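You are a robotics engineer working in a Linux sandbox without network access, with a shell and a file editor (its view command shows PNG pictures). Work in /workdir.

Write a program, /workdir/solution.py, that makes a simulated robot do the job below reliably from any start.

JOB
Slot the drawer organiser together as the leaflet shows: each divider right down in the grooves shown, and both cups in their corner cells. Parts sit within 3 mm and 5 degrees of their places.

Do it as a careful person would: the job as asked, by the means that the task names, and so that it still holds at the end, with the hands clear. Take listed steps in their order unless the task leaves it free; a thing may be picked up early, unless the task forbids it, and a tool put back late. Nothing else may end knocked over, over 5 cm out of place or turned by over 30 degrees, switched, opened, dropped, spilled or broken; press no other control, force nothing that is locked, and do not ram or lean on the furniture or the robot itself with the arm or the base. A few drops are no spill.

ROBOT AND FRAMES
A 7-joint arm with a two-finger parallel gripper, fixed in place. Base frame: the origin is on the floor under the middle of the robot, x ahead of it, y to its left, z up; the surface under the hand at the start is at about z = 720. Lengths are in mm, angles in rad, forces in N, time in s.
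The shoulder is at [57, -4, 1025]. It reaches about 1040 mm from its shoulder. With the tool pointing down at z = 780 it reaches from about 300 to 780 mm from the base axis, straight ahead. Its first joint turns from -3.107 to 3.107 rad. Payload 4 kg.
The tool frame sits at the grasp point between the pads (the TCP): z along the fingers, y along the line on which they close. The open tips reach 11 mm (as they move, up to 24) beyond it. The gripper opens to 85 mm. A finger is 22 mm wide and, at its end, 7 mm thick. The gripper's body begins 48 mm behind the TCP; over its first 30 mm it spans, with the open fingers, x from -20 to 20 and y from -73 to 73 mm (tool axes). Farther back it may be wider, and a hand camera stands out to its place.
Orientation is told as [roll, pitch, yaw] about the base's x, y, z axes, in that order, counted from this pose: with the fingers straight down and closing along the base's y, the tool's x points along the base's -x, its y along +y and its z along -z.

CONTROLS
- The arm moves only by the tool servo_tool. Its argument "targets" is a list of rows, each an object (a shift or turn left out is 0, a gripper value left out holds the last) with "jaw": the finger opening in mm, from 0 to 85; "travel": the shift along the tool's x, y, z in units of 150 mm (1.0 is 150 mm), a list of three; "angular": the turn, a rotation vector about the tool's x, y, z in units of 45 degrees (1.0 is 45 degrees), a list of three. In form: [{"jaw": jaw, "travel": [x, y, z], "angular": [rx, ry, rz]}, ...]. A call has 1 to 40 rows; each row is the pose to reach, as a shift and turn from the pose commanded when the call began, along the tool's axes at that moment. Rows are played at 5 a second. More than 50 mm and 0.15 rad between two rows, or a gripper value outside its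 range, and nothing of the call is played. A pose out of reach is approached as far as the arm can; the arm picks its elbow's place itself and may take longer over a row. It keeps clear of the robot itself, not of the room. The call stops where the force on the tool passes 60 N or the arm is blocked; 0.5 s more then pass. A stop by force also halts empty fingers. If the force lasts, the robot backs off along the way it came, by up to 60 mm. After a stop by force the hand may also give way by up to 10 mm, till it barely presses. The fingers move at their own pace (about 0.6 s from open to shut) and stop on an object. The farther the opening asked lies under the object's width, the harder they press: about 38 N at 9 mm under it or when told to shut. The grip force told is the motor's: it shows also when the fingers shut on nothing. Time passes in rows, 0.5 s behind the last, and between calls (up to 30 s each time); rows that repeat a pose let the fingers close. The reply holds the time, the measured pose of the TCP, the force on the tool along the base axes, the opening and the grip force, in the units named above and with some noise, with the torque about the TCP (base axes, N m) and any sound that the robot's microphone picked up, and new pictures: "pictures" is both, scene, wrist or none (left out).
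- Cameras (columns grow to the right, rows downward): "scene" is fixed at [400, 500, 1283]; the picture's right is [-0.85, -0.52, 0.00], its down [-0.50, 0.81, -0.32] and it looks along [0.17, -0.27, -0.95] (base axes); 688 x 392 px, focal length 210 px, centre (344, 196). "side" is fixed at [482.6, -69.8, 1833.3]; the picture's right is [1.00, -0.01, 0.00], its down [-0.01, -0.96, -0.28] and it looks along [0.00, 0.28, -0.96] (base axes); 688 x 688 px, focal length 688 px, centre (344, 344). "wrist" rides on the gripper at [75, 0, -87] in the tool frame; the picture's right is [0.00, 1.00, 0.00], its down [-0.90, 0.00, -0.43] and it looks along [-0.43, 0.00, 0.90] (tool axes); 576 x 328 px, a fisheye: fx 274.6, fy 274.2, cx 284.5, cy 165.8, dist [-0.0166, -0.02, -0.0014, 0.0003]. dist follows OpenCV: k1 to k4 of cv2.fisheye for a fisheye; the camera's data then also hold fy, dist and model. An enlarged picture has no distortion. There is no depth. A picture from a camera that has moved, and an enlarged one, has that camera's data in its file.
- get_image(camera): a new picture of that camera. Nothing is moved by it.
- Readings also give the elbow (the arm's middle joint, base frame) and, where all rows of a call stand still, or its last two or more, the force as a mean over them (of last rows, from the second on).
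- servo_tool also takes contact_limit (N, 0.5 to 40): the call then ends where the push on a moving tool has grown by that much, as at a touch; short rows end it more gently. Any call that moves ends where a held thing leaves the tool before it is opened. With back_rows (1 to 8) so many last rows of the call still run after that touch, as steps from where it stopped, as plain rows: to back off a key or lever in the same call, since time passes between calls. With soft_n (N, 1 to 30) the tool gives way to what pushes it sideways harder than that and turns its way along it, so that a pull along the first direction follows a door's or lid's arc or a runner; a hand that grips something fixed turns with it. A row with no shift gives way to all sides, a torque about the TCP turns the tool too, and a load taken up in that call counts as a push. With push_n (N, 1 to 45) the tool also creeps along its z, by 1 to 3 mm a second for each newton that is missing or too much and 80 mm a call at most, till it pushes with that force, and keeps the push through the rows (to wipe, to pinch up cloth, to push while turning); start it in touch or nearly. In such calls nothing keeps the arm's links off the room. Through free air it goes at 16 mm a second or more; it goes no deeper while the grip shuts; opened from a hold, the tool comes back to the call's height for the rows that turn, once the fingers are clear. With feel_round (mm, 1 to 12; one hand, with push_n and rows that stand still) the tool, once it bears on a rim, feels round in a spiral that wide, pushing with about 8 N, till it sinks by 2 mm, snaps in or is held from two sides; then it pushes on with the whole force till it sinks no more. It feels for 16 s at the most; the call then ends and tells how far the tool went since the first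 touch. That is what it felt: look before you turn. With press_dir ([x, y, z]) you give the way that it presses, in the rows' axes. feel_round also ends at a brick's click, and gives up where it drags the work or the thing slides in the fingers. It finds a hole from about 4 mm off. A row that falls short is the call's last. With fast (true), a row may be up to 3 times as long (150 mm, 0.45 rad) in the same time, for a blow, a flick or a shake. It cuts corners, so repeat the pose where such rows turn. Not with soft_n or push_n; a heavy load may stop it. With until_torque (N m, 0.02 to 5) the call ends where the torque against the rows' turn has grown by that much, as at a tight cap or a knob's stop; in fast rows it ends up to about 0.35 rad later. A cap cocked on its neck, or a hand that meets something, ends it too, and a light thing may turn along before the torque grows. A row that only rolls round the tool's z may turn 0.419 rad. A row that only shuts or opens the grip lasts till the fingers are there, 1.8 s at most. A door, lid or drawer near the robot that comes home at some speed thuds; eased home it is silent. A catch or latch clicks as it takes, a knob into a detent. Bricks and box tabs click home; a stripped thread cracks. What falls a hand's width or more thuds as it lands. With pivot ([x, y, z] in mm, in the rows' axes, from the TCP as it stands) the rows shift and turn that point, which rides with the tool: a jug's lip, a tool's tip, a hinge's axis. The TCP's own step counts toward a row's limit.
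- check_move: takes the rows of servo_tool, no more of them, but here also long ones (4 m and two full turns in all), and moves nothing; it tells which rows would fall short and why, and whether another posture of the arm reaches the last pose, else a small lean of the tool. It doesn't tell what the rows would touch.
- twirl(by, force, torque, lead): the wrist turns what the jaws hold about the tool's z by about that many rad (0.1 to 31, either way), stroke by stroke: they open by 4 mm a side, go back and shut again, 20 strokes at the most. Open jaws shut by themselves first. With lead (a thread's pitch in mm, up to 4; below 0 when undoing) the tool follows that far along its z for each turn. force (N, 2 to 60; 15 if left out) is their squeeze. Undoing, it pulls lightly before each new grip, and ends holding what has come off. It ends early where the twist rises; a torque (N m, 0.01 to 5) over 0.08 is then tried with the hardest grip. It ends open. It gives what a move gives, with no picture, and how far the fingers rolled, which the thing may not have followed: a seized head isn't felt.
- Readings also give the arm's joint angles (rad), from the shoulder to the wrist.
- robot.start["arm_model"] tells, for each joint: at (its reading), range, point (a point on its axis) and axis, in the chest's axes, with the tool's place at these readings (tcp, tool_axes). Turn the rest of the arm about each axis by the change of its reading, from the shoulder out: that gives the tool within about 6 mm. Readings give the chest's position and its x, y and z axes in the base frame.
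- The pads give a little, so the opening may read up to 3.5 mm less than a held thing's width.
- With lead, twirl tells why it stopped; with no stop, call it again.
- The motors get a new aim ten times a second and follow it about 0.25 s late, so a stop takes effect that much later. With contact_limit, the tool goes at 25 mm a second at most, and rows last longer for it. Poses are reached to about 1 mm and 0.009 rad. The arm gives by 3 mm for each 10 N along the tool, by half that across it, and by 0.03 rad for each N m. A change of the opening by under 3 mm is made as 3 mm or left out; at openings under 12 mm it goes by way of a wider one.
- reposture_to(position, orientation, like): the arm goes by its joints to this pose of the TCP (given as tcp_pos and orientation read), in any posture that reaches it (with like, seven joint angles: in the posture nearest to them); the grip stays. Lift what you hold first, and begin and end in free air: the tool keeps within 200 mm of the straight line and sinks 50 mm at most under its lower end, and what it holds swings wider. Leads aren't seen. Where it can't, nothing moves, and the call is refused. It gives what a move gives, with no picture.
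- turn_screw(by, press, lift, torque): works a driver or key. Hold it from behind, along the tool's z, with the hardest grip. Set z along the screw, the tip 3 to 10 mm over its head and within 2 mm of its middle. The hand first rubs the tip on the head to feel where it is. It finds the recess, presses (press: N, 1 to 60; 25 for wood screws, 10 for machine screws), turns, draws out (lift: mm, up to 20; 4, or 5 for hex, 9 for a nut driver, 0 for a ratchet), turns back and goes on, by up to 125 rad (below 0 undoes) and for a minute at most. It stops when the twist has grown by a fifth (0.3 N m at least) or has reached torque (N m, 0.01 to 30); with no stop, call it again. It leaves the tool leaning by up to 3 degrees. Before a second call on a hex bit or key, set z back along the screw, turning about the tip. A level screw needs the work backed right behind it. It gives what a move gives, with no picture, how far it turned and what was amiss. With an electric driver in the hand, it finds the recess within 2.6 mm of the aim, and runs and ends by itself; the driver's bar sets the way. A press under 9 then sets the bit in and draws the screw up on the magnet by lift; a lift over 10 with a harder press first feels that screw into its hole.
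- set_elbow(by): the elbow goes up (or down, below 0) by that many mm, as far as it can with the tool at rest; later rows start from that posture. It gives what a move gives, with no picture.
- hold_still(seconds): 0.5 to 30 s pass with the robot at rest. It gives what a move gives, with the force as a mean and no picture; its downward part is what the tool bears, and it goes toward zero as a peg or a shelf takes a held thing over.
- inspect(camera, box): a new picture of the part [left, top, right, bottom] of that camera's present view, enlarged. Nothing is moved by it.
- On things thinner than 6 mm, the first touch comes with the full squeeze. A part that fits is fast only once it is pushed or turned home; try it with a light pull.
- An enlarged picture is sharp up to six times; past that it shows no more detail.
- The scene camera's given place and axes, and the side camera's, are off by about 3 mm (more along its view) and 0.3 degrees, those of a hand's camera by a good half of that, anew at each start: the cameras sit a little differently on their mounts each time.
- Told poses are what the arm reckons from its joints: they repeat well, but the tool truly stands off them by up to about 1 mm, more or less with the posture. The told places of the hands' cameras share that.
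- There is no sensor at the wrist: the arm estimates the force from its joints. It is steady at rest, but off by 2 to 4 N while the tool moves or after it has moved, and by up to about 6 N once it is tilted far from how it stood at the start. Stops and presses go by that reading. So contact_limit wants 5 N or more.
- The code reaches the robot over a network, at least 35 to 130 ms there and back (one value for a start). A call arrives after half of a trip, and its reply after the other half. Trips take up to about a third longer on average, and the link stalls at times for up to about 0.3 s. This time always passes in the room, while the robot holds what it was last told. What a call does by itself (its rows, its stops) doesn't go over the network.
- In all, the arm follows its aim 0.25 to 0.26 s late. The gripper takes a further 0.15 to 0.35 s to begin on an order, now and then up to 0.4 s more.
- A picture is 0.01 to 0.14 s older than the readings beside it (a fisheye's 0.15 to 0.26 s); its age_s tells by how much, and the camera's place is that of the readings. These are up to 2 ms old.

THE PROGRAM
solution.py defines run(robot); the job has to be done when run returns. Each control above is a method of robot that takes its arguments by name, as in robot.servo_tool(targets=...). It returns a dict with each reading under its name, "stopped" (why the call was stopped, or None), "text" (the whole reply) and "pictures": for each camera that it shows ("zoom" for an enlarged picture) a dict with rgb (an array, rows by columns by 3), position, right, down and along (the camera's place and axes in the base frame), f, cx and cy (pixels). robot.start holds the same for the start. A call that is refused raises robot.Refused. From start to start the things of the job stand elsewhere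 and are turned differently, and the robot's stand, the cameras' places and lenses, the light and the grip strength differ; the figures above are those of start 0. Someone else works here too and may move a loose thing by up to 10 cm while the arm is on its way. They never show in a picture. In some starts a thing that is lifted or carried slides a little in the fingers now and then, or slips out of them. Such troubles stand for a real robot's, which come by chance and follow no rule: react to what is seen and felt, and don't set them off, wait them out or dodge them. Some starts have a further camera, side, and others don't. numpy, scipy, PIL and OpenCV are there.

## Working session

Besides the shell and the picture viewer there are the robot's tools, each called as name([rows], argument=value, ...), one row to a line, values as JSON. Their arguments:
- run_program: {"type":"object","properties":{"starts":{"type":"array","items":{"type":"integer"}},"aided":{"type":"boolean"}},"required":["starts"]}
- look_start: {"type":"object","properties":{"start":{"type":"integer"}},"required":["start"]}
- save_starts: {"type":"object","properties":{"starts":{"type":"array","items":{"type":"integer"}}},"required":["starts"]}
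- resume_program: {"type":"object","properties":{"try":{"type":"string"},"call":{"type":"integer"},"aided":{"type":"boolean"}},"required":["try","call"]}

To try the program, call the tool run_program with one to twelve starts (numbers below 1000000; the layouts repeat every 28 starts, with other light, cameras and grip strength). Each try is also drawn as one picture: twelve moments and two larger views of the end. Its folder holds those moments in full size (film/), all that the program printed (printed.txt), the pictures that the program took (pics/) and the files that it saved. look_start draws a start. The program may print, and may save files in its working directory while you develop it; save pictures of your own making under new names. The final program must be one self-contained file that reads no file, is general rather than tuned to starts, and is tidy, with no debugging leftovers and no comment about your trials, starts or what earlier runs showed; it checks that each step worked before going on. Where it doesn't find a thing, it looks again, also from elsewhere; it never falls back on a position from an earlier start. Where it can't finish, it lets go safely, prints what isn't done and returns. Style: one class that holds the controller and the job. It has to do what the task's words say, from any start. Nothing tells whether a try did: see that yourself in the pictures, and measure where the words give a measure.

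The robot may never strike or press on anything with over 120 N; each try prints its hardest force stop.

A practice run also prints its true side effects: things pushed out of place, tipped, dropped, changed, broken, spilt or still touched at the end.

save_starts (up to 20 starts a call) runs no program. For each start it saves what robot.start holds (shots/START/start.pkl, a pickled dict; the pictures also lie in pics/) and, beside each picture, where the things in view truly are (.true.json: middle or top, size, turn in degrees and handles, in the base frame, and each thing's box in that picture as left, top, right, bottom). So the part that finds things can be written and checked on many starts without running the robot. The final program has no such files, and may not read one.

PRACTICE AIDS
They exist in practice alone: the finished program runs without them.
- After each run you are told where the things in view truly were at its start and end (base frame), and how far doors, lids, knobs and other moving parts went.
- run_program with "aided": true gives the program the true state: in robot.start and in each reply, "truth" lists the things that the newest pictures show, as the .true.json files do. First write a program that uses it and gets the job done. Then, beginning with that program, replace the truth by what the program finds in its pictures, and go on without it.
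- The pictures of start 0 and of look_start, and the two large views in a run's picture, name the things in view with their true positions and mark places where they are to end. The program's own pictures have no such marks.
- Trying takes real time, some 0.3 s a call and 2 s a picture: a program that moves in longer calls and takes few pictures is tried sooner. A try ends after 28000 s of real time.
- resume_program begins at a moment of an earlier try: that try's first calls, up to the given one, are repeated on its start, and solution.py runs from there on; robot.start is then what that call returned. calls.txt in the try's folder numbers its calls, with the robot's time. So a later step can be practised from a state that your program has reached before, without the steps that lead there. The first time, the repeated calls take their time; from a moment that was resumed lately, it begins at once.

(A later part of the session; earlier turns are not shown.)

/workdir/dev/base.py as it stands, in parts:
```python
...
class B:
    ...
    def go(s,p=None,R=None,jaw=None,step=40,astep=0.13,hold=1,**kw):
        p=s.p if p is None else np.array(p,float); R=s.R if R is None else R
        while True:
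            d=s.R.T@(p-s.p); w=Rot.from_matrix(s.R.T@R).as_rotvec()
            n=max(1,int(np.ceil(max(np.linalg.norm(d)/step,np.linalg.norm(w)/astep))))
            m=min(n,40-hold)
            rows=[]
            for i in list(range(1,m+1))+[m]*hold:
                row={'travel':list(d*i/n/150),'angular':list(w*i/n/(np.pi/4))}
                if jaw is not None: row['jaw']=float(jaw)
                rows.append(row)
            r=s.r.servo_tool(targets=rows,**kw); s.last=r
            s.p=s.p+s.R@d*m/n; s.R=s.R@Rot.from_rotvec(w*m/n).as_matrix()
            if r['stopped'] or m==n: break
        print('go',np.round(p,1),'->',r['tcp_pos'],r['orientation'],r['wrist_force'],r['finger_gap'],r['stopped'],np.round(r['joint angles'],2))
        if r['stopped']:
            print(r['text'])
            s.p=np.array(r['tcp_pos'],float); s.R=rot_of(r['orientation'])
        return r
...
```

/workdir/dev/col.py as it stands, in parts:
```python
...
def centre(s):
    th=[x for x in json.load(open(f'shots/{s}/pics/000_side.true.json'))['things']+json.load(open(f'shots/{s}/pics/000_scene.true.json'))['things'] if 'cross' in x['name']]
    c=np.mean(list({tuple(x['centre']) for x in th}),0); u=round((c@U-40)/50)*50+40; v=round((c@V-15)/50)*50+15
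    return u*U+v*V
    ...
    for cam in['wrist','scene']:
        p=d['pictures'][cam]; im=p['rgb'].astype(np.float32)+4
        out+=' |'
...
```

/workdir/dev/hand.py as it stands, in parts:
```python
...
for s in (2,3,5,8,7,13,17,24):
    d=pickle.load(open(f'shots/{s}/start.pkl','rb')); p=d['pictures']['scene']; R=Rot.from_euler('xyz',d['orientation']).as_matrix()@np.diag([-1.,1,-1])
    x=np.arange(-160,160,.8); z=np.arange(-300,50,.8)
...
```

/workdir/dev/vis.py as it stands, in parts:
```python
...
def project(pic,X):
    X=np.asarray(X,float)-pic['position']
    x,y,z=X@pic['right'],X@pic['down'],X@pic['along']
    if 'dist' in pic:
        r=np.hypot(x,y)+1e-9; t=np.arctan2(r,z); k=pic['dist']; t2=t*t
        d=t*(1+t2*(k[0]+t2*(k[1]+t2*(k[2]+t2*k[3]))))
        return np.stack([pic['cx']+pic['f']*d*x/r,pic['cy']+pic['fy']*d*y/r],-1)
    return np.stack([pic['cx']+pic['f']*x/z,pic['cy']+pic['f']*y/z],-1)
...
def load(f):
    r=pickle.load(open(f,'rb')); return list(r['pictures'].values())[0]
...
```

View /workdir/v/a.png

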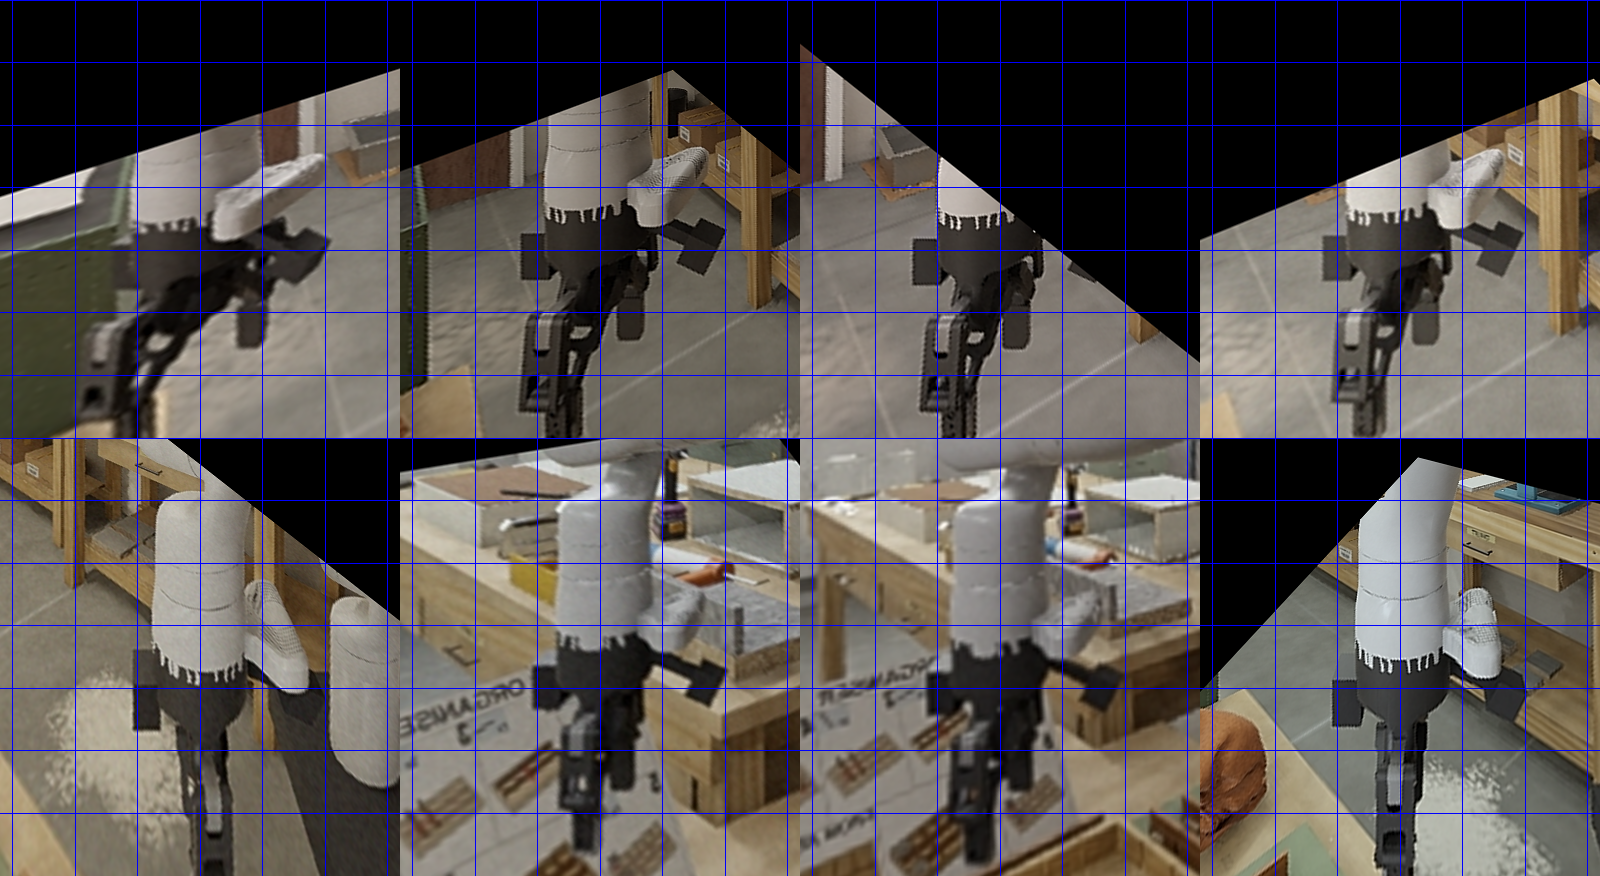

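```bash
cd /workdir
cat > dev/main.py <<'E'
"""Slots the drawer organiser together: long, cross and short dividers, then the cups.

Things are found by matching box models of the kit to the edges in the hand camera's pictures.
Poses are 4 x 4 matrices in mm.  A thing's frame sits in the middle of its top, x along its length.
"""
from types import SimpleNamespace as Record

import cv2
import numpy as np
from scipy.spatial.transform import Rotation

QUARTER = np.pi / 2
inv = np.linalg.inv
norm = np.linalg.norm


class Organiser:
    SIZE = {'tray': (360, 208, 45), 'long': (345, 10, 40), 'cross': (192, 8, 40),
            'short': (60, 6, 40), 'cup': (52, 52, 54)}
    GROOVES = ((-115, 3.45), (-60, 3.45), (-5, 3.45), (50.2, 4.7), (112.1, 4.7))   # place, half width
    RAIL = 33.0                              # the long dividers' distance from the tray's middle
    BOARD = (780, 286)
    FLOOR, BOARD_TOP, BENCH = -40, -45, -57  # heights from the tray's rim
    RIM = 777                                # about where the rim is in the base frame

    # The leaflet's steps in the tray's frame (x towards the wide grooves): kind, x, y, turn.
    PLAN = (('long', 0, 33, 0), ('long', 0, -33, 0),
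            ('cross', 50.2, 0, QUARTER), ('cross', 112.1, 0, QUARTER),
            ('short', -115, 66.2, QUARTER), ('short', -60, 66.2, QUARTER), ('short', -5, 66.2, QUARTER),
            ('short', -60, 0, QUARTER), ('short', -115, -66.2, QUARTER),
            ('cup', 143.1, 66, 0), ('cup', 143.1, -66, 0))
    # The kit board's holders: the first places to look for a divider.
    HOLDERS = (('long', 0, 134, 0), ('long', 0, -134, 0),
               ('cross', -228, 0, QUARTER), ('cross', 228, 0, QUARTER),
               ('short', -280, 60, QUARTER), ('short', -280, -54.5, QUARTER), ('short', 280, 60, QUARTER),
               ('short', 280, -54.5, QUARTER), ('short', 335, -54.5, QUARTER))

    SHOULDER = np.array([60.0, 0.0, 1025.0])
    HAND_LENGTH, ARM_LENGTH = 309.5, 722.0   # wrist centre to TCP; usable shoulder to wrist centre
    DOWN = np.diag([-1.0, 1.0, -1.0, 1.0])
    VIEW_SIGMA = (0.7, 0.7, 0.7, 0.0015, 0.0015, 0.0015)

    def __init__(self, robot):
        self.robot = robot
        self.note(robot.start)
        self.aim = self.tool
        self.models = {kind: self.build_model(kind) for kind in self.SIZE}
        self.random = np.random.default_rng(0)
        self.mount_error = np.eye(4)
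        self.mounts = []
        self.cast = np.zeros(2)
        self.tray = None
        self.parts = []

    # ------------------------------------------------------------------ geometry

    @staticmethod
    def pose(x=0.0, y=0.0, z=0.0, rx=0.0, ry=0.0, rz=0.0):
        T = np.eye(4)
        T[:3, :3] = Rotation.from_rotvec([rx, ry, rz]).as_matrix()
        T[:3, 3] = x, y, z
        return T

    @staticmethod
    def poses(twists):
        T = np.tile(np.eye(4), (len(twists), 1, 1))
        T[:, :3, :3] = Rotation.from_rotvec(twists[:, 3:]).as_matrix()
        T[:, :3, 3] = twists[:, :3]
        return T

    @staticmethod
    def twist(T):
        return np.r_[T[:3, 3], Rotation.from_matrix(T[:3, :3]).as_rotvec()]

    @staticmethod
    def carry(T, points):
        """The points moved by a pose, or by each of a stack of poses."""
        return points @ np.swapaxes(T[..., :3, :3], -1, -2) + T[..., None, :3, 3]

    @staticmethod
    def inside(boxes, points, margin=0.0):
        p = points[:, None]
        return ((p > boxes[:, :, 0] - margin) & (p < boxes[:, :, 1] + margin)).all(2).any(1)

    @staticmethod
    def corners(box):
        return np.array(np.meshgrid(*box)).reshape(3, -1).T

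    @staticmethod
    def between(half, gaps):
        """The stretches of -half .. half that the gaps (middle, half width) leave."""
        ends = [-half] + [mid + side * width for mid, width in gaps for side in (-1, 1)] + [half]
        return list(zip(ends[::2], ends[1::2]))

    def block(self, kind):
        length, width, height = self.SIZE[kind]
        return [(-length / 2, length / 2), (-width / 2, width / 2), (-height, 0)]

    def boxes(self, kind):
        x, y, z = self.block(kind)
        if kind == 'tray':
            rails = [(-self.RAIL, 5.55), (self.RAIL, 5.55)]
            boxes = [[x, y, (z[0], self.FLOOR)]]
            for side in (-1, 1):
                boxes += [[x, (side * 96.7, side * y[1]), z], [(side * 172.8, side * x[1]), y, z]]
                boxes += [[rib, (side * 94, side * 97), z] for rib in self.between(173, self.GROOVES)]
                boxes += [[(side * 170.1, side * 173), rib, z] for rib in self.between(97, rails)]
        elif kind == 'long':
            boxes = [[stretch, y, z] for stretch in self.between(x[1], self.GROOVES)]
            boxes += [[(mid - w, mid + w), (-2.65, 2.65), z] for mid, w in self.GROOVES[:3]]
            boxes += [[(mid - w, mid + w), y, (z[0], z[0] / 2)] for mid, w in self.GROOVES[3:]]
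        elif kind == 'cross':
            boxes = [[leg, y, z] for leg in self.between(x[1], [(-self.RAIL, 5.75), (self.RAIL, 5.75)])]
            boxes += [[x, y, (z[0] / 2, 0)]]
        elif kind == 'cup':
            boxes = [[x, y, (z[0], z[0] + 3)]]
            for wall in ((x[0], x[0] + 3), (x[1] - 3, x[1])):
                boxes += [[x, wall, z], [wall, y, z]]
        else:
            boxes = [[x, y, z]]
        return np.sort(np.array(boxes, float), axis=2)

    def edges(self, boxes, spacing):
        """Points on the convex edges of a union of boxes, with each edge's direction and two face normals."""
        axes = np.eye(3)
        rows = []
        for box in boxes:
            for a in range(3):
                b, c = (a + 1) % 3, (a + 2) % 3
                length = box[a, 1] - box[a, 0]
                count = int(np.ceil(spacing(length)))
                for share in (np.arange(count) + 0.5) / count:
                    for i, j in np.ndindex(2, 2):
                        point = axes[a] * (box[a, 0] + share * length) + axes[b] * box[b, i] + axes[c] * box[c, j]
                        rows.append((point, axes[a], axes[b] * (2 * i - 1), axes[c] * (2 * j - 1)))
        point, way, n1, n2 = np.array(rows).transpose(1, 0, 2)
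        filled = sum(self.inside(boxes, point + 0.05 * (i * n1 + j * n2) + 0.013 * way).astype(int)
                     for i in (-1, 1) for j in (-1, 1))
        keep = filled == 1
        bevel = 0.13 * (n1 + n2)
        return Record(point=(point - bevel)[keep], way=way[keep], n1=n1[keep], n2=n2[keep])

    def build_model(self, kind):
        boxes, block = self.boxes(kind), np.array([self.block(kind)], float)
        outline = self.edges(block, lambda length: length ** 0.5 / 1.5)
        if kind in ('cup', 'tray'):
            rim = (outline.point[:, 2] > -1) & (outline.way[:, 2] == 0)
            wall = 3 if kind == 'cup' else 10
            up = np.tile([0.0, 0.0, 1.0], (rim.sum(), 1))
            inner = outline.point[rim] - (wall - 0.26) * (outline.n1 + outline.n2 - [0, 0, 1])[rim]
            for name, more in (('point', inner), ('way', outline.way[rim]), ('n1', up), ('n2', up)):
                setattr(outline, name, np.r_[getattr(outline, name), more])
        core = np.random.default_rng(1).uniform(0.12, 0.88, (24, 3))
        return Record(boxes=boxes, edges=self.edges(boxes, lambda length: length / 2.5), outline=outline,
                      core=block[0, :, 0] + core * (block[0, :, 1] - block[0, :, 0]))

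    @staticmethod
    def tip_length(gap):
        return 24 - (gap / 2 - 5) ** 2 / 108

    def hand_boxes(self, gap):
        half, tip = gap / 2, self.tip_length(gap)
        finger = [((-11, 11), (half, half + 7), (tip - 38, tip)),
                  ((-11, 11), (half + 7, half + 14), (tip - 38, tip - 12)),
                  ((-14, 14), (half + 2, half + 22), (tip - 48, tip - 28)),
                  ((-19, 19), (half + 1, half + 33), (tip - 62, tip - 42)),
                  ((-20, 20), (half + 20, min(half + 48, 73)), (-78, tip - 56))]
        boxes = [(x, (side * y[0], side * y[1]), z) for x, y, z in finger for side in (-1, 1)]
        boxes += [((-20, 20), (-73, 73), (-85, -50)), ((-58, 43), (-45, 45), (-260, -82)),
                  ((43, 98), (-45, 45), (-170, -80))]
        return np.sort(np.array(boxes, float), axis=2)

    # ------------------------------------------------------------------ arm

    def note(self, reply):
        self.reply = reply
        self.tool = self.DOWN.copy()
        self.tool[:3, :3] = Rotation.from_euler('xyz', reply['orientation']).as_matrix() @ self.DOWN[:3, :3]
        self.tool[:3, 3] = reply['tcp_pos']
        self.gap = reply['finger_gap']

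    def play(self, path, jaw=None, **options):
        """Runs the tool through the poses, one a row.  False if it was stopped."""
        for first in range(0, len(path), 20):
            rows = []
            for T in path[first:first + 20]:
                step = self.twist(inv(self.aim) @ T)
                rows.append({'travel': list(step[:3] / 150), 'angular': list(step[3:] / (np.pi / 4))})
                if jaw is not None:
                    rows[-1]['jaw'] = float(jaw)
            self.note(self.robot.servo_tool(targets=rows, pictures='none', **options))
            self.aim = self.tool if self.reply['stopped'] else T
            if self.reply['stopped']:
                return False
        return True

    def bearing(self, T):
        x, y = T[:2, 3] - self.SHOULDER[:2]
        return np.arctan2(y, x)

    @staticmethod
    def heading(T):
        """The tool's turn about the vertical, whatever its lean."""
        return np.arctan2(-T[0, 1] - T[1, 0], T[1, 1] - T[0, 0])

    def wrist_angle(self, T):
        """About what the last joint reads at that pose."""
        return (self.heading(T) - self.bearing(T)) % (2 * np.pi) - np.pi

    def stretch(self, T):
        return norm(T[:3, 3] - self.HAND_LENGTH * T[:3, 2] - self.SHOULDER)

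    def line(self, start, goal, step):
        """Poses from start to goal, easing in and out, turning the way that the last joint allows."""
        turn = (self.heading(goal) - self.heading(start) + np.pi) % (2 * np.pi) - np.pi
        last_joint = self.reply['joint angles'][6] + turn - self.bearing(goal) + self.bearing(start)
        turn += 2 * np.pi * round((self.wrist_angle(goal) - last_joint) / (2 * np.pi)) * (abs(turn) > 0.3)
        lean = self.twist(inv(self.pose(rz=turn) @ start) @ goal)[3:]
        count = int(np.ceil(1.5 * max(norm(goal[:3, 3] - start[:3, 3]) / step,
                                      (abs(turn) + norm(lean)) / 0.14, 0.1)))
        path = []
        for share in np.arange(1, count + 1) / count:
            share = share * share * (3 - 2 * share)
            T = self.pose(rz=share * turn) @ start @ self.pose(0, 0, 0, *(share * lean))
            T[:3, 3] = start[:3, 3] + share * (goal[:3, 3] - start[:3, 3])
            path.append(T)
        return path

    def move(self, *goals, jaw=None, step=45):
        """Through free air by way of the goals.  False if it was stopped."""
        self.aim = self.tool
        path = []
        for goal in goals:
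            path += self.line(path[-1] if path else self.aim, goal, step)
        return self.play(path + [goals[-1]], jaw)

    def feel(self, goal, force):
        """Slowly towards the goal, ending at a touch.  True if it got there."""
        return self.play(self.line(self.aim, goal, 6), contact_limit=force)

    def grip(self, jaw):
        self.play([self.aim] * 3, jaw)

    def raised(self, T, height):
        return self.pose(z=height) @ T

    def settle(self, goal, shift_limit, turn_limit):
        """Brings the measured pose onto the goal, always coming from one side so that the joints lag alike."""
        for _ in range(7):
            self.aim = self.tool
            back = self.raised(goal, 5) @ self.pose(rz=0.02)
            if not self.play([back, self.raised(goal, 3) @ self.pose(rz=0.006), goal, goal]):
                return False
            turn = self.twist(inv(goal) @ self.tool)[5]
            if norm(self.tool[:2, 3] - goal[:2, 3]) < shift_limit and abs(turn) < turn_limit:
                break
        return True

    # ------------------------------------------------------------------ pictures

    def make_view(self, picture):
        told = np.eye(4)
        told[:3] = np.stack([picture[key] for key in ('right', 'down', 'along', 'position')], axis=1)
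        told[:3, :3] = Rotation.from_matrix(told[:3, :3]).as_matrix()
        rgb = np.asarray(picture['rgb'], np.float32)
        light = np.log(cv2.GaussianBlur(rgb, (0, 0), 0.8) + 4)
        height, width = rgb.shape[:2]
        view = Record(told=told, T=told, lens=picture, sharp=cv2.GaussianBlur(rgb, (0, 0), 0.6),
                      tint=light[..., ::2] - light[..., 1:2], usable=np.zeros((height, width), np.uint8))
        view.usable[3:-3, 3:-3] = 1
        gx, gy = (cv2.Sobel(np.log(view.sharp + 20), cv2.CV_32F, *order) / 8 for order in ((1, 0), (0, 1)))
        xx, yy, xy = (gx * gx).sum(2), (gy * gy).sum(2), (gx * gy).sum(2)
        view.field = np.dstack([xx - yy, 2 * xy]) / (xx + yy + 0.035 ** 2)[..., None]
        return view

    def look(self):
        """A picture from the hand camera, with the fingers and the lens's dark corners masked."""
        view = self.make_view(self.robot.get_image(camera='wrist')['pictures']['wrist'])
        self.mounts.append(self.twist(inv(self.tool) @ view.told))
        turn = Rotation.from_rotvec(np.array(self.mounts)[:, 3:]).mean().as_rotvec()
        view.tool = view.told @ inv(self.pose(*np.mean(self.mounts, axis=0)[:3], *turn))
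        view.T = view.told @ self.mount_error
        rows, columns = np.indices(view.usable.shape)
        view.usable[np.hypot(rows - rows.mean(), columns - columns.mean()) > 0.485 * columns.shape[1]] = 0
        hand = np.zeros_like(view.usable)
        for box in self.hand_boxes(self.gap)[:10]:
            self.paint(hand, view, self.carry(view.tool, self.corners(box)))
        view.usable[cv2.dilate(hand, np.ones((7, 7), np.uint8)) > 0] = 0
        return view

    def drift(self, view):
        """What takes the arm's told poses into the frame in which the view was fitted."""
        return view.T @ inv(view.told @ self.mount_error)

    @staticmethod
    def image_of(lens, points):
        """Pixels of points that are given in the camera's frame."""
        x, y, z = np.moveaxis(points, -1, 0)
        if 'dist' in lens:
            radius = np.hypot(x, y) + 1e-9
            angle = np.minimum(np.arctan2(radius, z), 1.5)
            scale = angle * np.polyval(np.r_[lens['dist'][::-1], 1], angle * angle) / radius
        else:
            scale = 1 / np.maximum(z, 1)
        return np.stack([lens['cx'] - 0.5 + lens['f'] * scale * x,
                         lens['cy'] - 0.5 + lens.get('fy', lens['f']) * scale * y], axis=-1)

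    def project(self, view, points):
        return self.image_of(view.lens, (points - view.T[:3, 3]) @ view.T[:3, :3])

    @staticmethod
    def sample(image, pixels):
        """The image at the nearest pixels; beyond its border, at the border."""
        columns, rows = np.moveaxis(np.rint(pixels).astype(int), -1, 0)
        return image[np.clip(rows, 0, image.shape[0] - 1), np.clip(columns, 0, image.shape[1] - 1)]

    def paint(self, mask, view, points):
        cv2.fillConvexPoly(mask, cv2.convexHull(np.rint(self.project(view, points)).astype(np.int32)), 1)

    def cover(self, view, things, margin):
        """The pixels that these things take up."""
        mask = np.zeros_like(view.usable)
        for thing in things:
            for box in self.models[thing.kind].boxes[thing.kind == 'tray':]:
                cuts = np.linspace(*box[0], int((box[0, 1] - box[0, 0]) / 50) + 2)
                for piece in zip(cuts, cuts[1:]):
                    self.paint(mask, view, self.carry(thing.T, self.corners([piece, box[1], box[2]])))
        return cv2.dilate(mask, np.ones((2 * margin + 1,) * 2, np.uint8)) > 0

    def colour(self, view, kind):
        """How much each pixel looks like the cups' white or the dividers' brown, from 0 to 1."""
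        red, blue = np.moveaxis(view.tint - self.cast, -1, 0)
        if kind == 'cup':
            return np.clip((blue - 0.6 * np.abs(red - 0.02) + 0.19) / 0.06, 0, 1)
        return np.clip((red + 0.3 * blue - 0.075) / 0.05, 0, 1)

    # ------------------------------------------------------------------ fitting

    def in_sight(self, view, thing):
        """Indices of the thing's edge points that the view shows."""
        edges = self.models[thing.kind].edges
        points = self.carry(thing.T, edges.point)
        chosen = np.flatnonzero(self.sample(view.usable, self.project(view, points)))
        for other in [self.tray] + self.parts + [thing]:
            start = self.carry(inv(other.T), points[chosen])
            ray = self.carry(inv(other.T), view.T[None, :3, 3]) - start
            ray = ray / norm(ray, axis=1, keepdims=True) + 1e-9
            boxes = self.models[other.kind].boxes + np.array([0.2, -0.2])
            ends = (boxes - start[:, None, :, None]) / ray[:, None, :, None]
            chosen = chosen[~(ends.max(3).min(2) > np.maximum(ends.min(3).max(2), 0)).any(1)]
        return chosen

    def match(self, view, thing, chosen, reach):
        """Seeks each edge point's edge in the picture, up to reach pixels across it.

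        Gives the offsets, their weights, and their slopes for twists of the thing and of the camera."""
        edges = self.models[thing.kind].edges
        to_camera = inv(view.T) @ thing.T
        points = self.carry(to_camera, edges.point[chosen])
        pixels = self.image_of(view.lens, points)
        slopes = np.stack([self.image_of(view.lens, points + 0.01 * e) - pixels for e in np.eye(3)], axis=2) / 0.01
        along = np.einsum('nij,nj->ni', slopes, edges.way[chosen] @ to_camera[:3, :3].T)
        length = norm(along, axis=1)
        along /= length[:, None] + 1e-9
        across = along[:, ::-1] * [-1, 1]
        steps = np.arange(-reach - 1, reach + 1.01, 0.25)
        profile = 0
        for shift in (-0.8, 0.8):
            grid = ((pixels + shift * along)[:, None] + steps[:, None] * across[:, None]).astype(np.float32)
            profile = profile + cv2.remap(view.sharp, grid[..., 0], grid[..., 1], cv2.INTER_CUBIC) / 2
        rise = norm(profile[:, 4:] - profile[:, :-4], axis=2)
        before, rise, after, steps = rise[:, :-2], rise[:, 1:-1], rise[:, 2:], steps[3:-3]
        merit = np.where((rise > before) & (rise >= after), rise, 0) * np.exp(-(steps / reach) ** 2)
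        best = np.arange(len(chosen)), merit.argmax(1)
        offset = steps[best[1]] + (before - after)[best] / (8 * (before + after - 2 * rise)[best] - 1e-6)
        weight = np.clip((rise[best] - 4) / 16, 0, 1) * (merit[best] > 0) * np.clip(length * 2.5, 0, 1)
        push = np.einsum('ni,nij->nj', across, slopes)
        own = push @ to_camera[:3, :3]
        return (np.clip(offset, -reach - 1, reach + 1), weight,
                np.c_[own, np.cross(edges.point[chosen], own)], -np.c_[push, np.cross(points, push)])

    def fit(self, views, free, anchors=(), view_sigma=None, mount_sigma=None, reaches=(4, 2.5, 1.5, 1.5)):
        """Moves the free things (thing, sigmas) till their edges lie on those in the views.

        With view_sigma each camera pose gives too, and with mount_sigma the camera's place on the hand.
        Each thing gets a quality: the share of its edges in sight that were met."""
        things = [thing for thing, _ in free] + list(anchors)
        movers = things[:len(free)] + list(views)
        sigmas = [sigma for _, sigma in free] + [view_sigma] * len(views) + [mount_sigma]
        stiffness = np.concatenate([np.full(6, 1e14) if s is None else np.array(s, float) ** -2 for s in sigmas])
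        starts = [mover.T for mover in movers]
        state = np.zeros(len(stiffness))
        sight = [(v, t, self.in_sight(view, thing)) for v, view in enumerate(views) for t, thing in enumerate(things)]
        sight = [entry for entry in sight if len(entry[2])]
        for thing in things:
            thing.quality, thing.seen = 0.0, 0
        if not sight:
            return
        for reach in reaches:
            rows = []
            for v, t, chosen in sight:
                offset, weight, by_thing, by_camera = self.match(views[v], things[t], chosen, reach)
                slopes = np.zeros((len(chosen), len(sigmas), 6))
                slopes[:, len(free) + v] = slopes[:, -1] = by_camera
                if t < len(free):
                    slopes[:, t] = by_thing
                rows.append((offset, weight, slopes.reshape(len(chosen), -1), np.full(len(chosen), t)))
            offset, weight, slopes, owner = (np.concatenate(column) for column in zip(*rows))
            trust = weight
            for _ in range(5):
                weighted = slopes.T * trust
                step = np.linalg.solve(weighted @ slopes + np.diag(stiffness), weighted @ offset - stiffness * state)
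                miss = offset - slopes @ step
                trust = weight / (1 + (miss / (0.3 * reach)) ** 2)
            state += step
            changes = self.poses(state.reshape(-1, 6))
            for i, mover in enumerate(movers):
                mover.T = starts[i] @ (changes[i] if i < len(free) else changes[-1] @ changes[i])
        self.mount_error = self.mount_error @ changes[-1]
        for t, thing in enumerate(things):
            mine = owner == t
            thing.seen = int(mine.sum())
            thing.quality = ((np.abs(miss) < 0.7) & (weight > 0.1))[mine].sum() / max(thing.seen, 1)

    def likeness(self, kind, candidates, layers):
        """How well each candidate pose's outline lies on edges, and its body on the right colour."""
        model = self.models[kind]
        outline = model.outline
        edge = edges_seen = body = body_seen = 0
        for view, field, colour in layers:
            to_camera = inv(view.T) @ candidates
            points = self.carry(to_camera, outline.point)
            pixels = self.image_of(view.lens, points)
            x, y = np.moveaxis(self.image_of(view.lens, self.carry(to_camera, outline.point + outline.way)) - pixels, -1, 0)
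            ray = inv(to_camera)[:, None, :3, 3] - outline.point
            shown = (((ray * outline.n1).sum(2) > 0) | ((ray * outline.n2).sum(2) > 0)) * self.sample(view.usable, pixels)
            found = self.sample(field, pixels)
            edge += (shown * ((y * y - x * x) * found[..., 0] - 2 * x * y * found[..., 1]) / (x * x + y * y + 0.01)).sum(1)
            edges_seen += shown.sum(1)
            if colour is not None:
                pixels = self.image_of(view.lens, self.carry(to_camera, model.core))
                shown = self.sample(view.usable, pixels)
                body += (shown * self.sample(colour, pixels)).sum(1)
                body_seen += shown.sum(1)
        return edge / (edges_seen + 0.15 * len(outline.point)) + 0.5 * body / (body_seen + 3)

    def climb(self, kind, seeds, views, spread, colours=None, keep=60):
        """Random hill climbing from the best seeds, coarse to fine.  Gives poses and scores, best first."""
        colours = colours or [None] * len(views)
        seeds = np.array(seeds)
        for blur, scale, count in ((3, 1, keep), (2, 0.6, keep // 2), (1.2, 0.3, keep // 4), (0.6, 0.12, keep // 8)):
            layers = [(view, cv2.GaussianBlur(view.field, (0, 0), blur) * (1 + 0.4 * blur), colour)
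                      for view, colour in zip(views, colours)]
            scores = np.concatenate([self.likeness(kind, seeds[i:i + 2000], layers) for i in range(0, len(seeds), 2000)])
            order = np.argsort(-scores)[:max(count, 1)]
            seeds, scores = seeds[order], scores[order]
            tries = max(24, 300 // len(seeds))
            for _ in range(4):
                twists = self.random.normal(size=(len(seeds) * tries, 6)) * spread * scale
                twists *= self.random.uniform(size=twists.shape) < 0.6
                twists[::tries] = 0
                trials = np.repeat(seeds, tries, axis=0) @ self.poses(twists)
                scores = self.likeness(kind, trials, layers).reshape(-1, tries)
                seeds = trials[scores.argmax(1) + tries * np.arange(len(seeds))]
                scores = scores.max(1)
        order = np.argsort(-scores)
        return seeds[order], scores[order]

    # ------------------------------------------------------------------ finding the tray

    def spot_board(self, views):
        """The pose of the tray, but for half a turn, at which the kit's colours fit the views best."""
        cell, half = 5.0, 220
        grid = (np.indices((2 * half, 2 * half))[::-1].transpose(1, 2, 0) - half) * cell + [350, 0]
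        x, y = (np.indices((69, 169))[::-1] - np.array([84, 34])[:, None, None]) * cell
        pattern = np.tile(np.float32([0.14, -0.24]), x.shape + (1,))
        pattern[(abs(x) < self.BOARD[0] / 2) & (abs(y) < self.BOARD[1] / 2)] = -0.02, -0.21
        pattern[(abs(x) < 235) & (abs(y) < 104) | (abs(x) < 180) & (abs(y) < 140)] = 0.15, -0.36
        maps = []
        for view in views:
            pixels = self.project(view, np.dstack([grid, np.full(grid.shape[:2], self.RIM - 35.0)]))
            shown = self.sample(view.usable * (view.sharp.min(2) > 25), pixels) > 0
            if shown.any():
                tint = self.sample(view.tint, pixels)
                tint = np.clip(tint - np.median(tint[shown], axis=0), -0.25, 0.25)
                maps.append((tint * shown[..., None]).astype(np.float32))
        best = -1, None
        for degrees in range(0, 180, 3):
            turn = cv2.getRotationMatrix2D((half, half), degrees, 1)
            turned = [cv2.warpAffine(m, turn, m.shape[:2]) + self.random.normal(0, 0.03, m.shape).astype(np.float32) for m in maps]
            score = sum(np.maximum(cv2.matchTemplate(m, pattern, cv2.TM_CCOEFF_NORMED), 0) ** 2 for m in turned)
            _, top, _, (column, row) = cv2.minMaxLoc(score)
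            if top > best[0]:
                best = top, (self.pose(350, 0, self.RIM, rz=np.radians(degrees))
                             @ self.pose((column + 84 - half) * cell, (row + 34 - half) * cell))
        return best[1]

    def outward(self, T):
        """The tray's pose, or the same turned by half, whichever has its y pointing away from the robot."""
        return T if T[:2, 1] @ T[:2, 3] > 0 else T @ self.pose(rz=np.pi)

    def over(self, x, y, height, turn):
        """The tool pointing down over a place in the tray's frame; at turn 0 the camera is on its -x side."""
        return self.tray.T @ self.pose(x, y, height, rz=turn) @ self.DOWN

    def fit_tray(self, view):
        seeds = self.tray.T @ self.poses(self.random.uniform(-1, 1, (3000, 6)) * [35, 35, 8, 0, 0, 0.12])
        best = self.climb('tray', seeds, [view], np.array([5, 5, 3, 0, 0, 0.02]), keep=32)[0][0]
        choices = []
        for turn in (0, np.pi):
            self.tray = Record(kind='tray', T=best @ self.pose(rz=turn))
            self.fit([view], [(self.tray, (9, 9, 9, 1e-5, 1e-5, 0.05))], view_sigma=(0.1, 0.1, 0.1, 0.004, 0.004, 0.004))
            choices.append(self.tray)
        self.tray = max(choices, key=lambda tray: tray.quality)
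        return self.tray.quality > 0.5
E
cat > dev/t1.py <<'E'
import sys,time; sys.path.insert(0,'dev')
from main import *
import pickle
from col import centre
from vis import save
class Fake:
    def __init__(s,start): s.start=start; s.pic=start['pictures']['wrist']
    def get_image(s,camera): return {'pictures':{'wrist':s.pic}}
def draw(o,view,things,k=2):
    im=np.asarray(view.lens['rgb']).copy(); im[view.usable==0]=im[view.usable==0]//2+np.uint8([0,0,90])
    im=cv2.resize(im,None,fx=k,fy=k,interpolation=cv2.INTER_CUBIC)
    for t in things:
        ch=o.in_sight(view,t); q=(o.project(view,o.carry(t.T,o.models[t.kind].edges.point[ch]))+.5)*k-.5
        for x,y in np.rint(q).astype(int): im[y,x]=(0,255,255)
    return im
if __name__=='__main__':
  for s in range(28):
    d=pickle.load(open(f'shots/{s}/start.pkl','rb')); t=time.time(); o=Organiser(Fake(d)); t1=time.time()
    vs=[o.make_view(d['pictures']['scene']),o.look()]
    out=[]
    for v in (vs,vs[:1],vs[1:]):
        T=o.outward(o.spot_board(v)); out.append(np.r_[T[:2,3]-centre(s)[:2],np.degrees(o.twist(T)[5])+45].round())
    print(s,*out,round(t1-t,1),round((time.time()-t1)/3,1))
E
python3 dev/t1.py
```

```text
0 [-0. 11. -0.] [ 7. 11. -0.] [-11.   7.  -0.] 0.1 1.6
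1 [-7.  4. -0.] [-14.  -1.   3.] [-18.  14.  -0.] 0.1 1.6
2 [-11.  -0.  -0.] [-7. -4. -0.] [-25.  14.  -0.] 0.1 1.6
3 [-11.  -0.  -0.] [-11.  -0.  -0.] [-10. -15. -60.] 0.1 1.5
4 [-7.  4. -0.] [-7.  4. -0.] [-66.  50.  75.] 0.1 1.5
5 [-7.  4. -0.] [ 4. -0. -0.] [-15.  18.  -3.] 0.1 1.5
6 [-20.  72. -84.] [-23.  66. -81.] [-83. 105. -72.] 0.1 1.5
7 [ 4.  7. -0.] [ 4.  7. -0.] [  1.  -7. -60.] 0.1 1.6
8 [-7. -4. -0.] [-7. -4. -0.] [-17.  53.  36.] 0.1 1.5
9 [-4. -7. -0.] [-7. -4. -0.] [ 380. -429. -108.] 0.1 1.6
10 [ 4.  7. -0.] [ 4.  7. -0.] [-59.  45. -69.] 0.1 1.6
11 [-389. -608.  -78.] [-381. -600.  -75.] [-86.  62. -60.] 0.1 1.6
12 [-7.  4. -0.] [202. 776.  51.] [-11.  -0.  -0.] 0.1 1.6
13 [13. 10. -3.] [ 435. -445.   -0.] [39.  0. -6.] 0.1 1.5
14 [-7. 11. -0.] [-4.  7. -0.] [-79.  60.  48.] 0.1 1.6
15 [ 4. 14. -0.] [-0. 11. -0.] [ 291. -458. -114.] 0.1 1.6
16 [-0.  4. -0.] [ 7.  4. -0.] [-4. -0. -0.] 0.1 1.6
17 [ 7. -4. -0.] [21. 11. -0.] [-32.  21.  -0.] 0.1 1.5
18 [-20.  36. -72.] [-1088.  -791.   207.] [ 76. 668.  63.] 0.1 1.5
19 [-4. -7. -0.] [-0. -4. -0.] [-41.  -4. -54.] 0.1 1.5
20 [ 4.  7. -0.] [ 4.  7. -0.] [ 328. -467.  -84.] 0.1 1.5
21 [-4. 14. -0.] [-1073.  -800.   198.] [-47.  43.  27.] 0.1 1.5
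22 [-4.  7. -0.] [-7. 11. -0.] [5. 9. 3.] 0.1 1.5
23 [-0. -4. -0.] [-14.   4.  -0.] [16. -1. -3.] 0.1 1.5
24 [-4.  7. -0.] [-0. 11. -0.] [ 11. -21.  -0.] 0.1 1.5
25 [15.  8. -3.] [-225. -887. -123.] [15.  8. -3.] 0.1 1.5
26 [ 4.  7. -0.] [ 4.  7. -0.] [ -0. -11.  -0.] 0.1 1.5
27 [ 4. 14. -0.] [-246. -640.  183.] [7. 7. 3.] 0.1 1.6
```

```bash
cd /workdir && ls -la . dev runs
```

```text
.:
total 60
drwxr-xr-x  8 agent agent  4096 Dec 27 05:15 .
drwxr-xr-x 22 root  root   4096 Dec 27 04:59 ..
drwxr-xr-x  2 agent agent  4096 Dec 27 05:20 dev
-rw-r--r--  1 agent agent  1194 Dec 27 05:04 lay.py
-rw-r--r--  1 agent agent 16332 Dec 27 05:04 lay.txt
drwxr-xr-x  2 agent agent  4096 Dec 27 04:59 pics
drwxr-xr-x  7 agent agent  4096 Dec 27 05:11 runs
drwxr-xr-x 30 agent agent  4096 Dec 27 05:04 shots
-rw-r--r--  1 agent agent  2971 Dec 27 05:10 solution.py
drwxr-xr-x  3 agent agent  4096 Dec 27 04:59 start0
drwxr-xr-x  2 agent agent  4096 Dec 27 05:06 v

dev:
total 88
drwxr-xr-x 2 agent agent  4096 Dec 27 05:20 .
drwxr-xr-x 8 agent agent  4096 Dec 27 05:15 ..
-rw-r--r-- 1 agent agent  1550 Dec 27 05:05 base.py
-rw-r--r-- 1 agent agent  1318 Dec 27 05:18 col.py
-rw-r--r-- 1 agent agent  1366 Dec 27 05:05 ex1.py
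-rw-r--r-- 1 agent agent  1247 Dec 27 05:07 ex2.py
-rw-r--r-- 1 agent agent  1935 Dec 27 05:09 ex3.py
-rw-r--r-- 1 agent agent  1427 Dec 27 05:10 ex4.py
-rw-r--r-- 1 agent agent  6165 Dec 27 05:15 geo.py
-rw-r--r-- 1 agent agent   862 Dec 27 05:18 hand.py
-rw-r--r-- 1 agent agent 27269 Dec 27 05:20 main.py
-rw-r--r-- 1 agent agent   365 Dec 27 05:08 o1.py
-rw-r--r-- 1 agent agent   621 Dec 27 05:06 sheet.py
-rw-r--r-- 1 agent agent  1101 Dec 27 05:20 t1.py
-rw-r--r-- 1 agent agent  1518 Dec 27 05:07 vis.py

runs:
total 28
drwxr-xr-x 7 agent agent 4096 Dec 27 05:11 .
drwxr-xr-x 8 agent agent 4096 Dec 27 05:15 ..
drwxr-xr-x 3 agent agent 4096 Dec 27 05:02 002_start1
drwxr-xr-x 4 agent agent 4096 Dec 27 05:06 004_start6
drwxr-xr-x 4 agent agent 4096 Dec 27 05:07 005_start6
drwxr-xr-x 4 agent agent 4096 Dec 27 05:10 006_start6
drwxr-xr-x 4 agent agent 4096 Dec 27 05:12 007_start6
```

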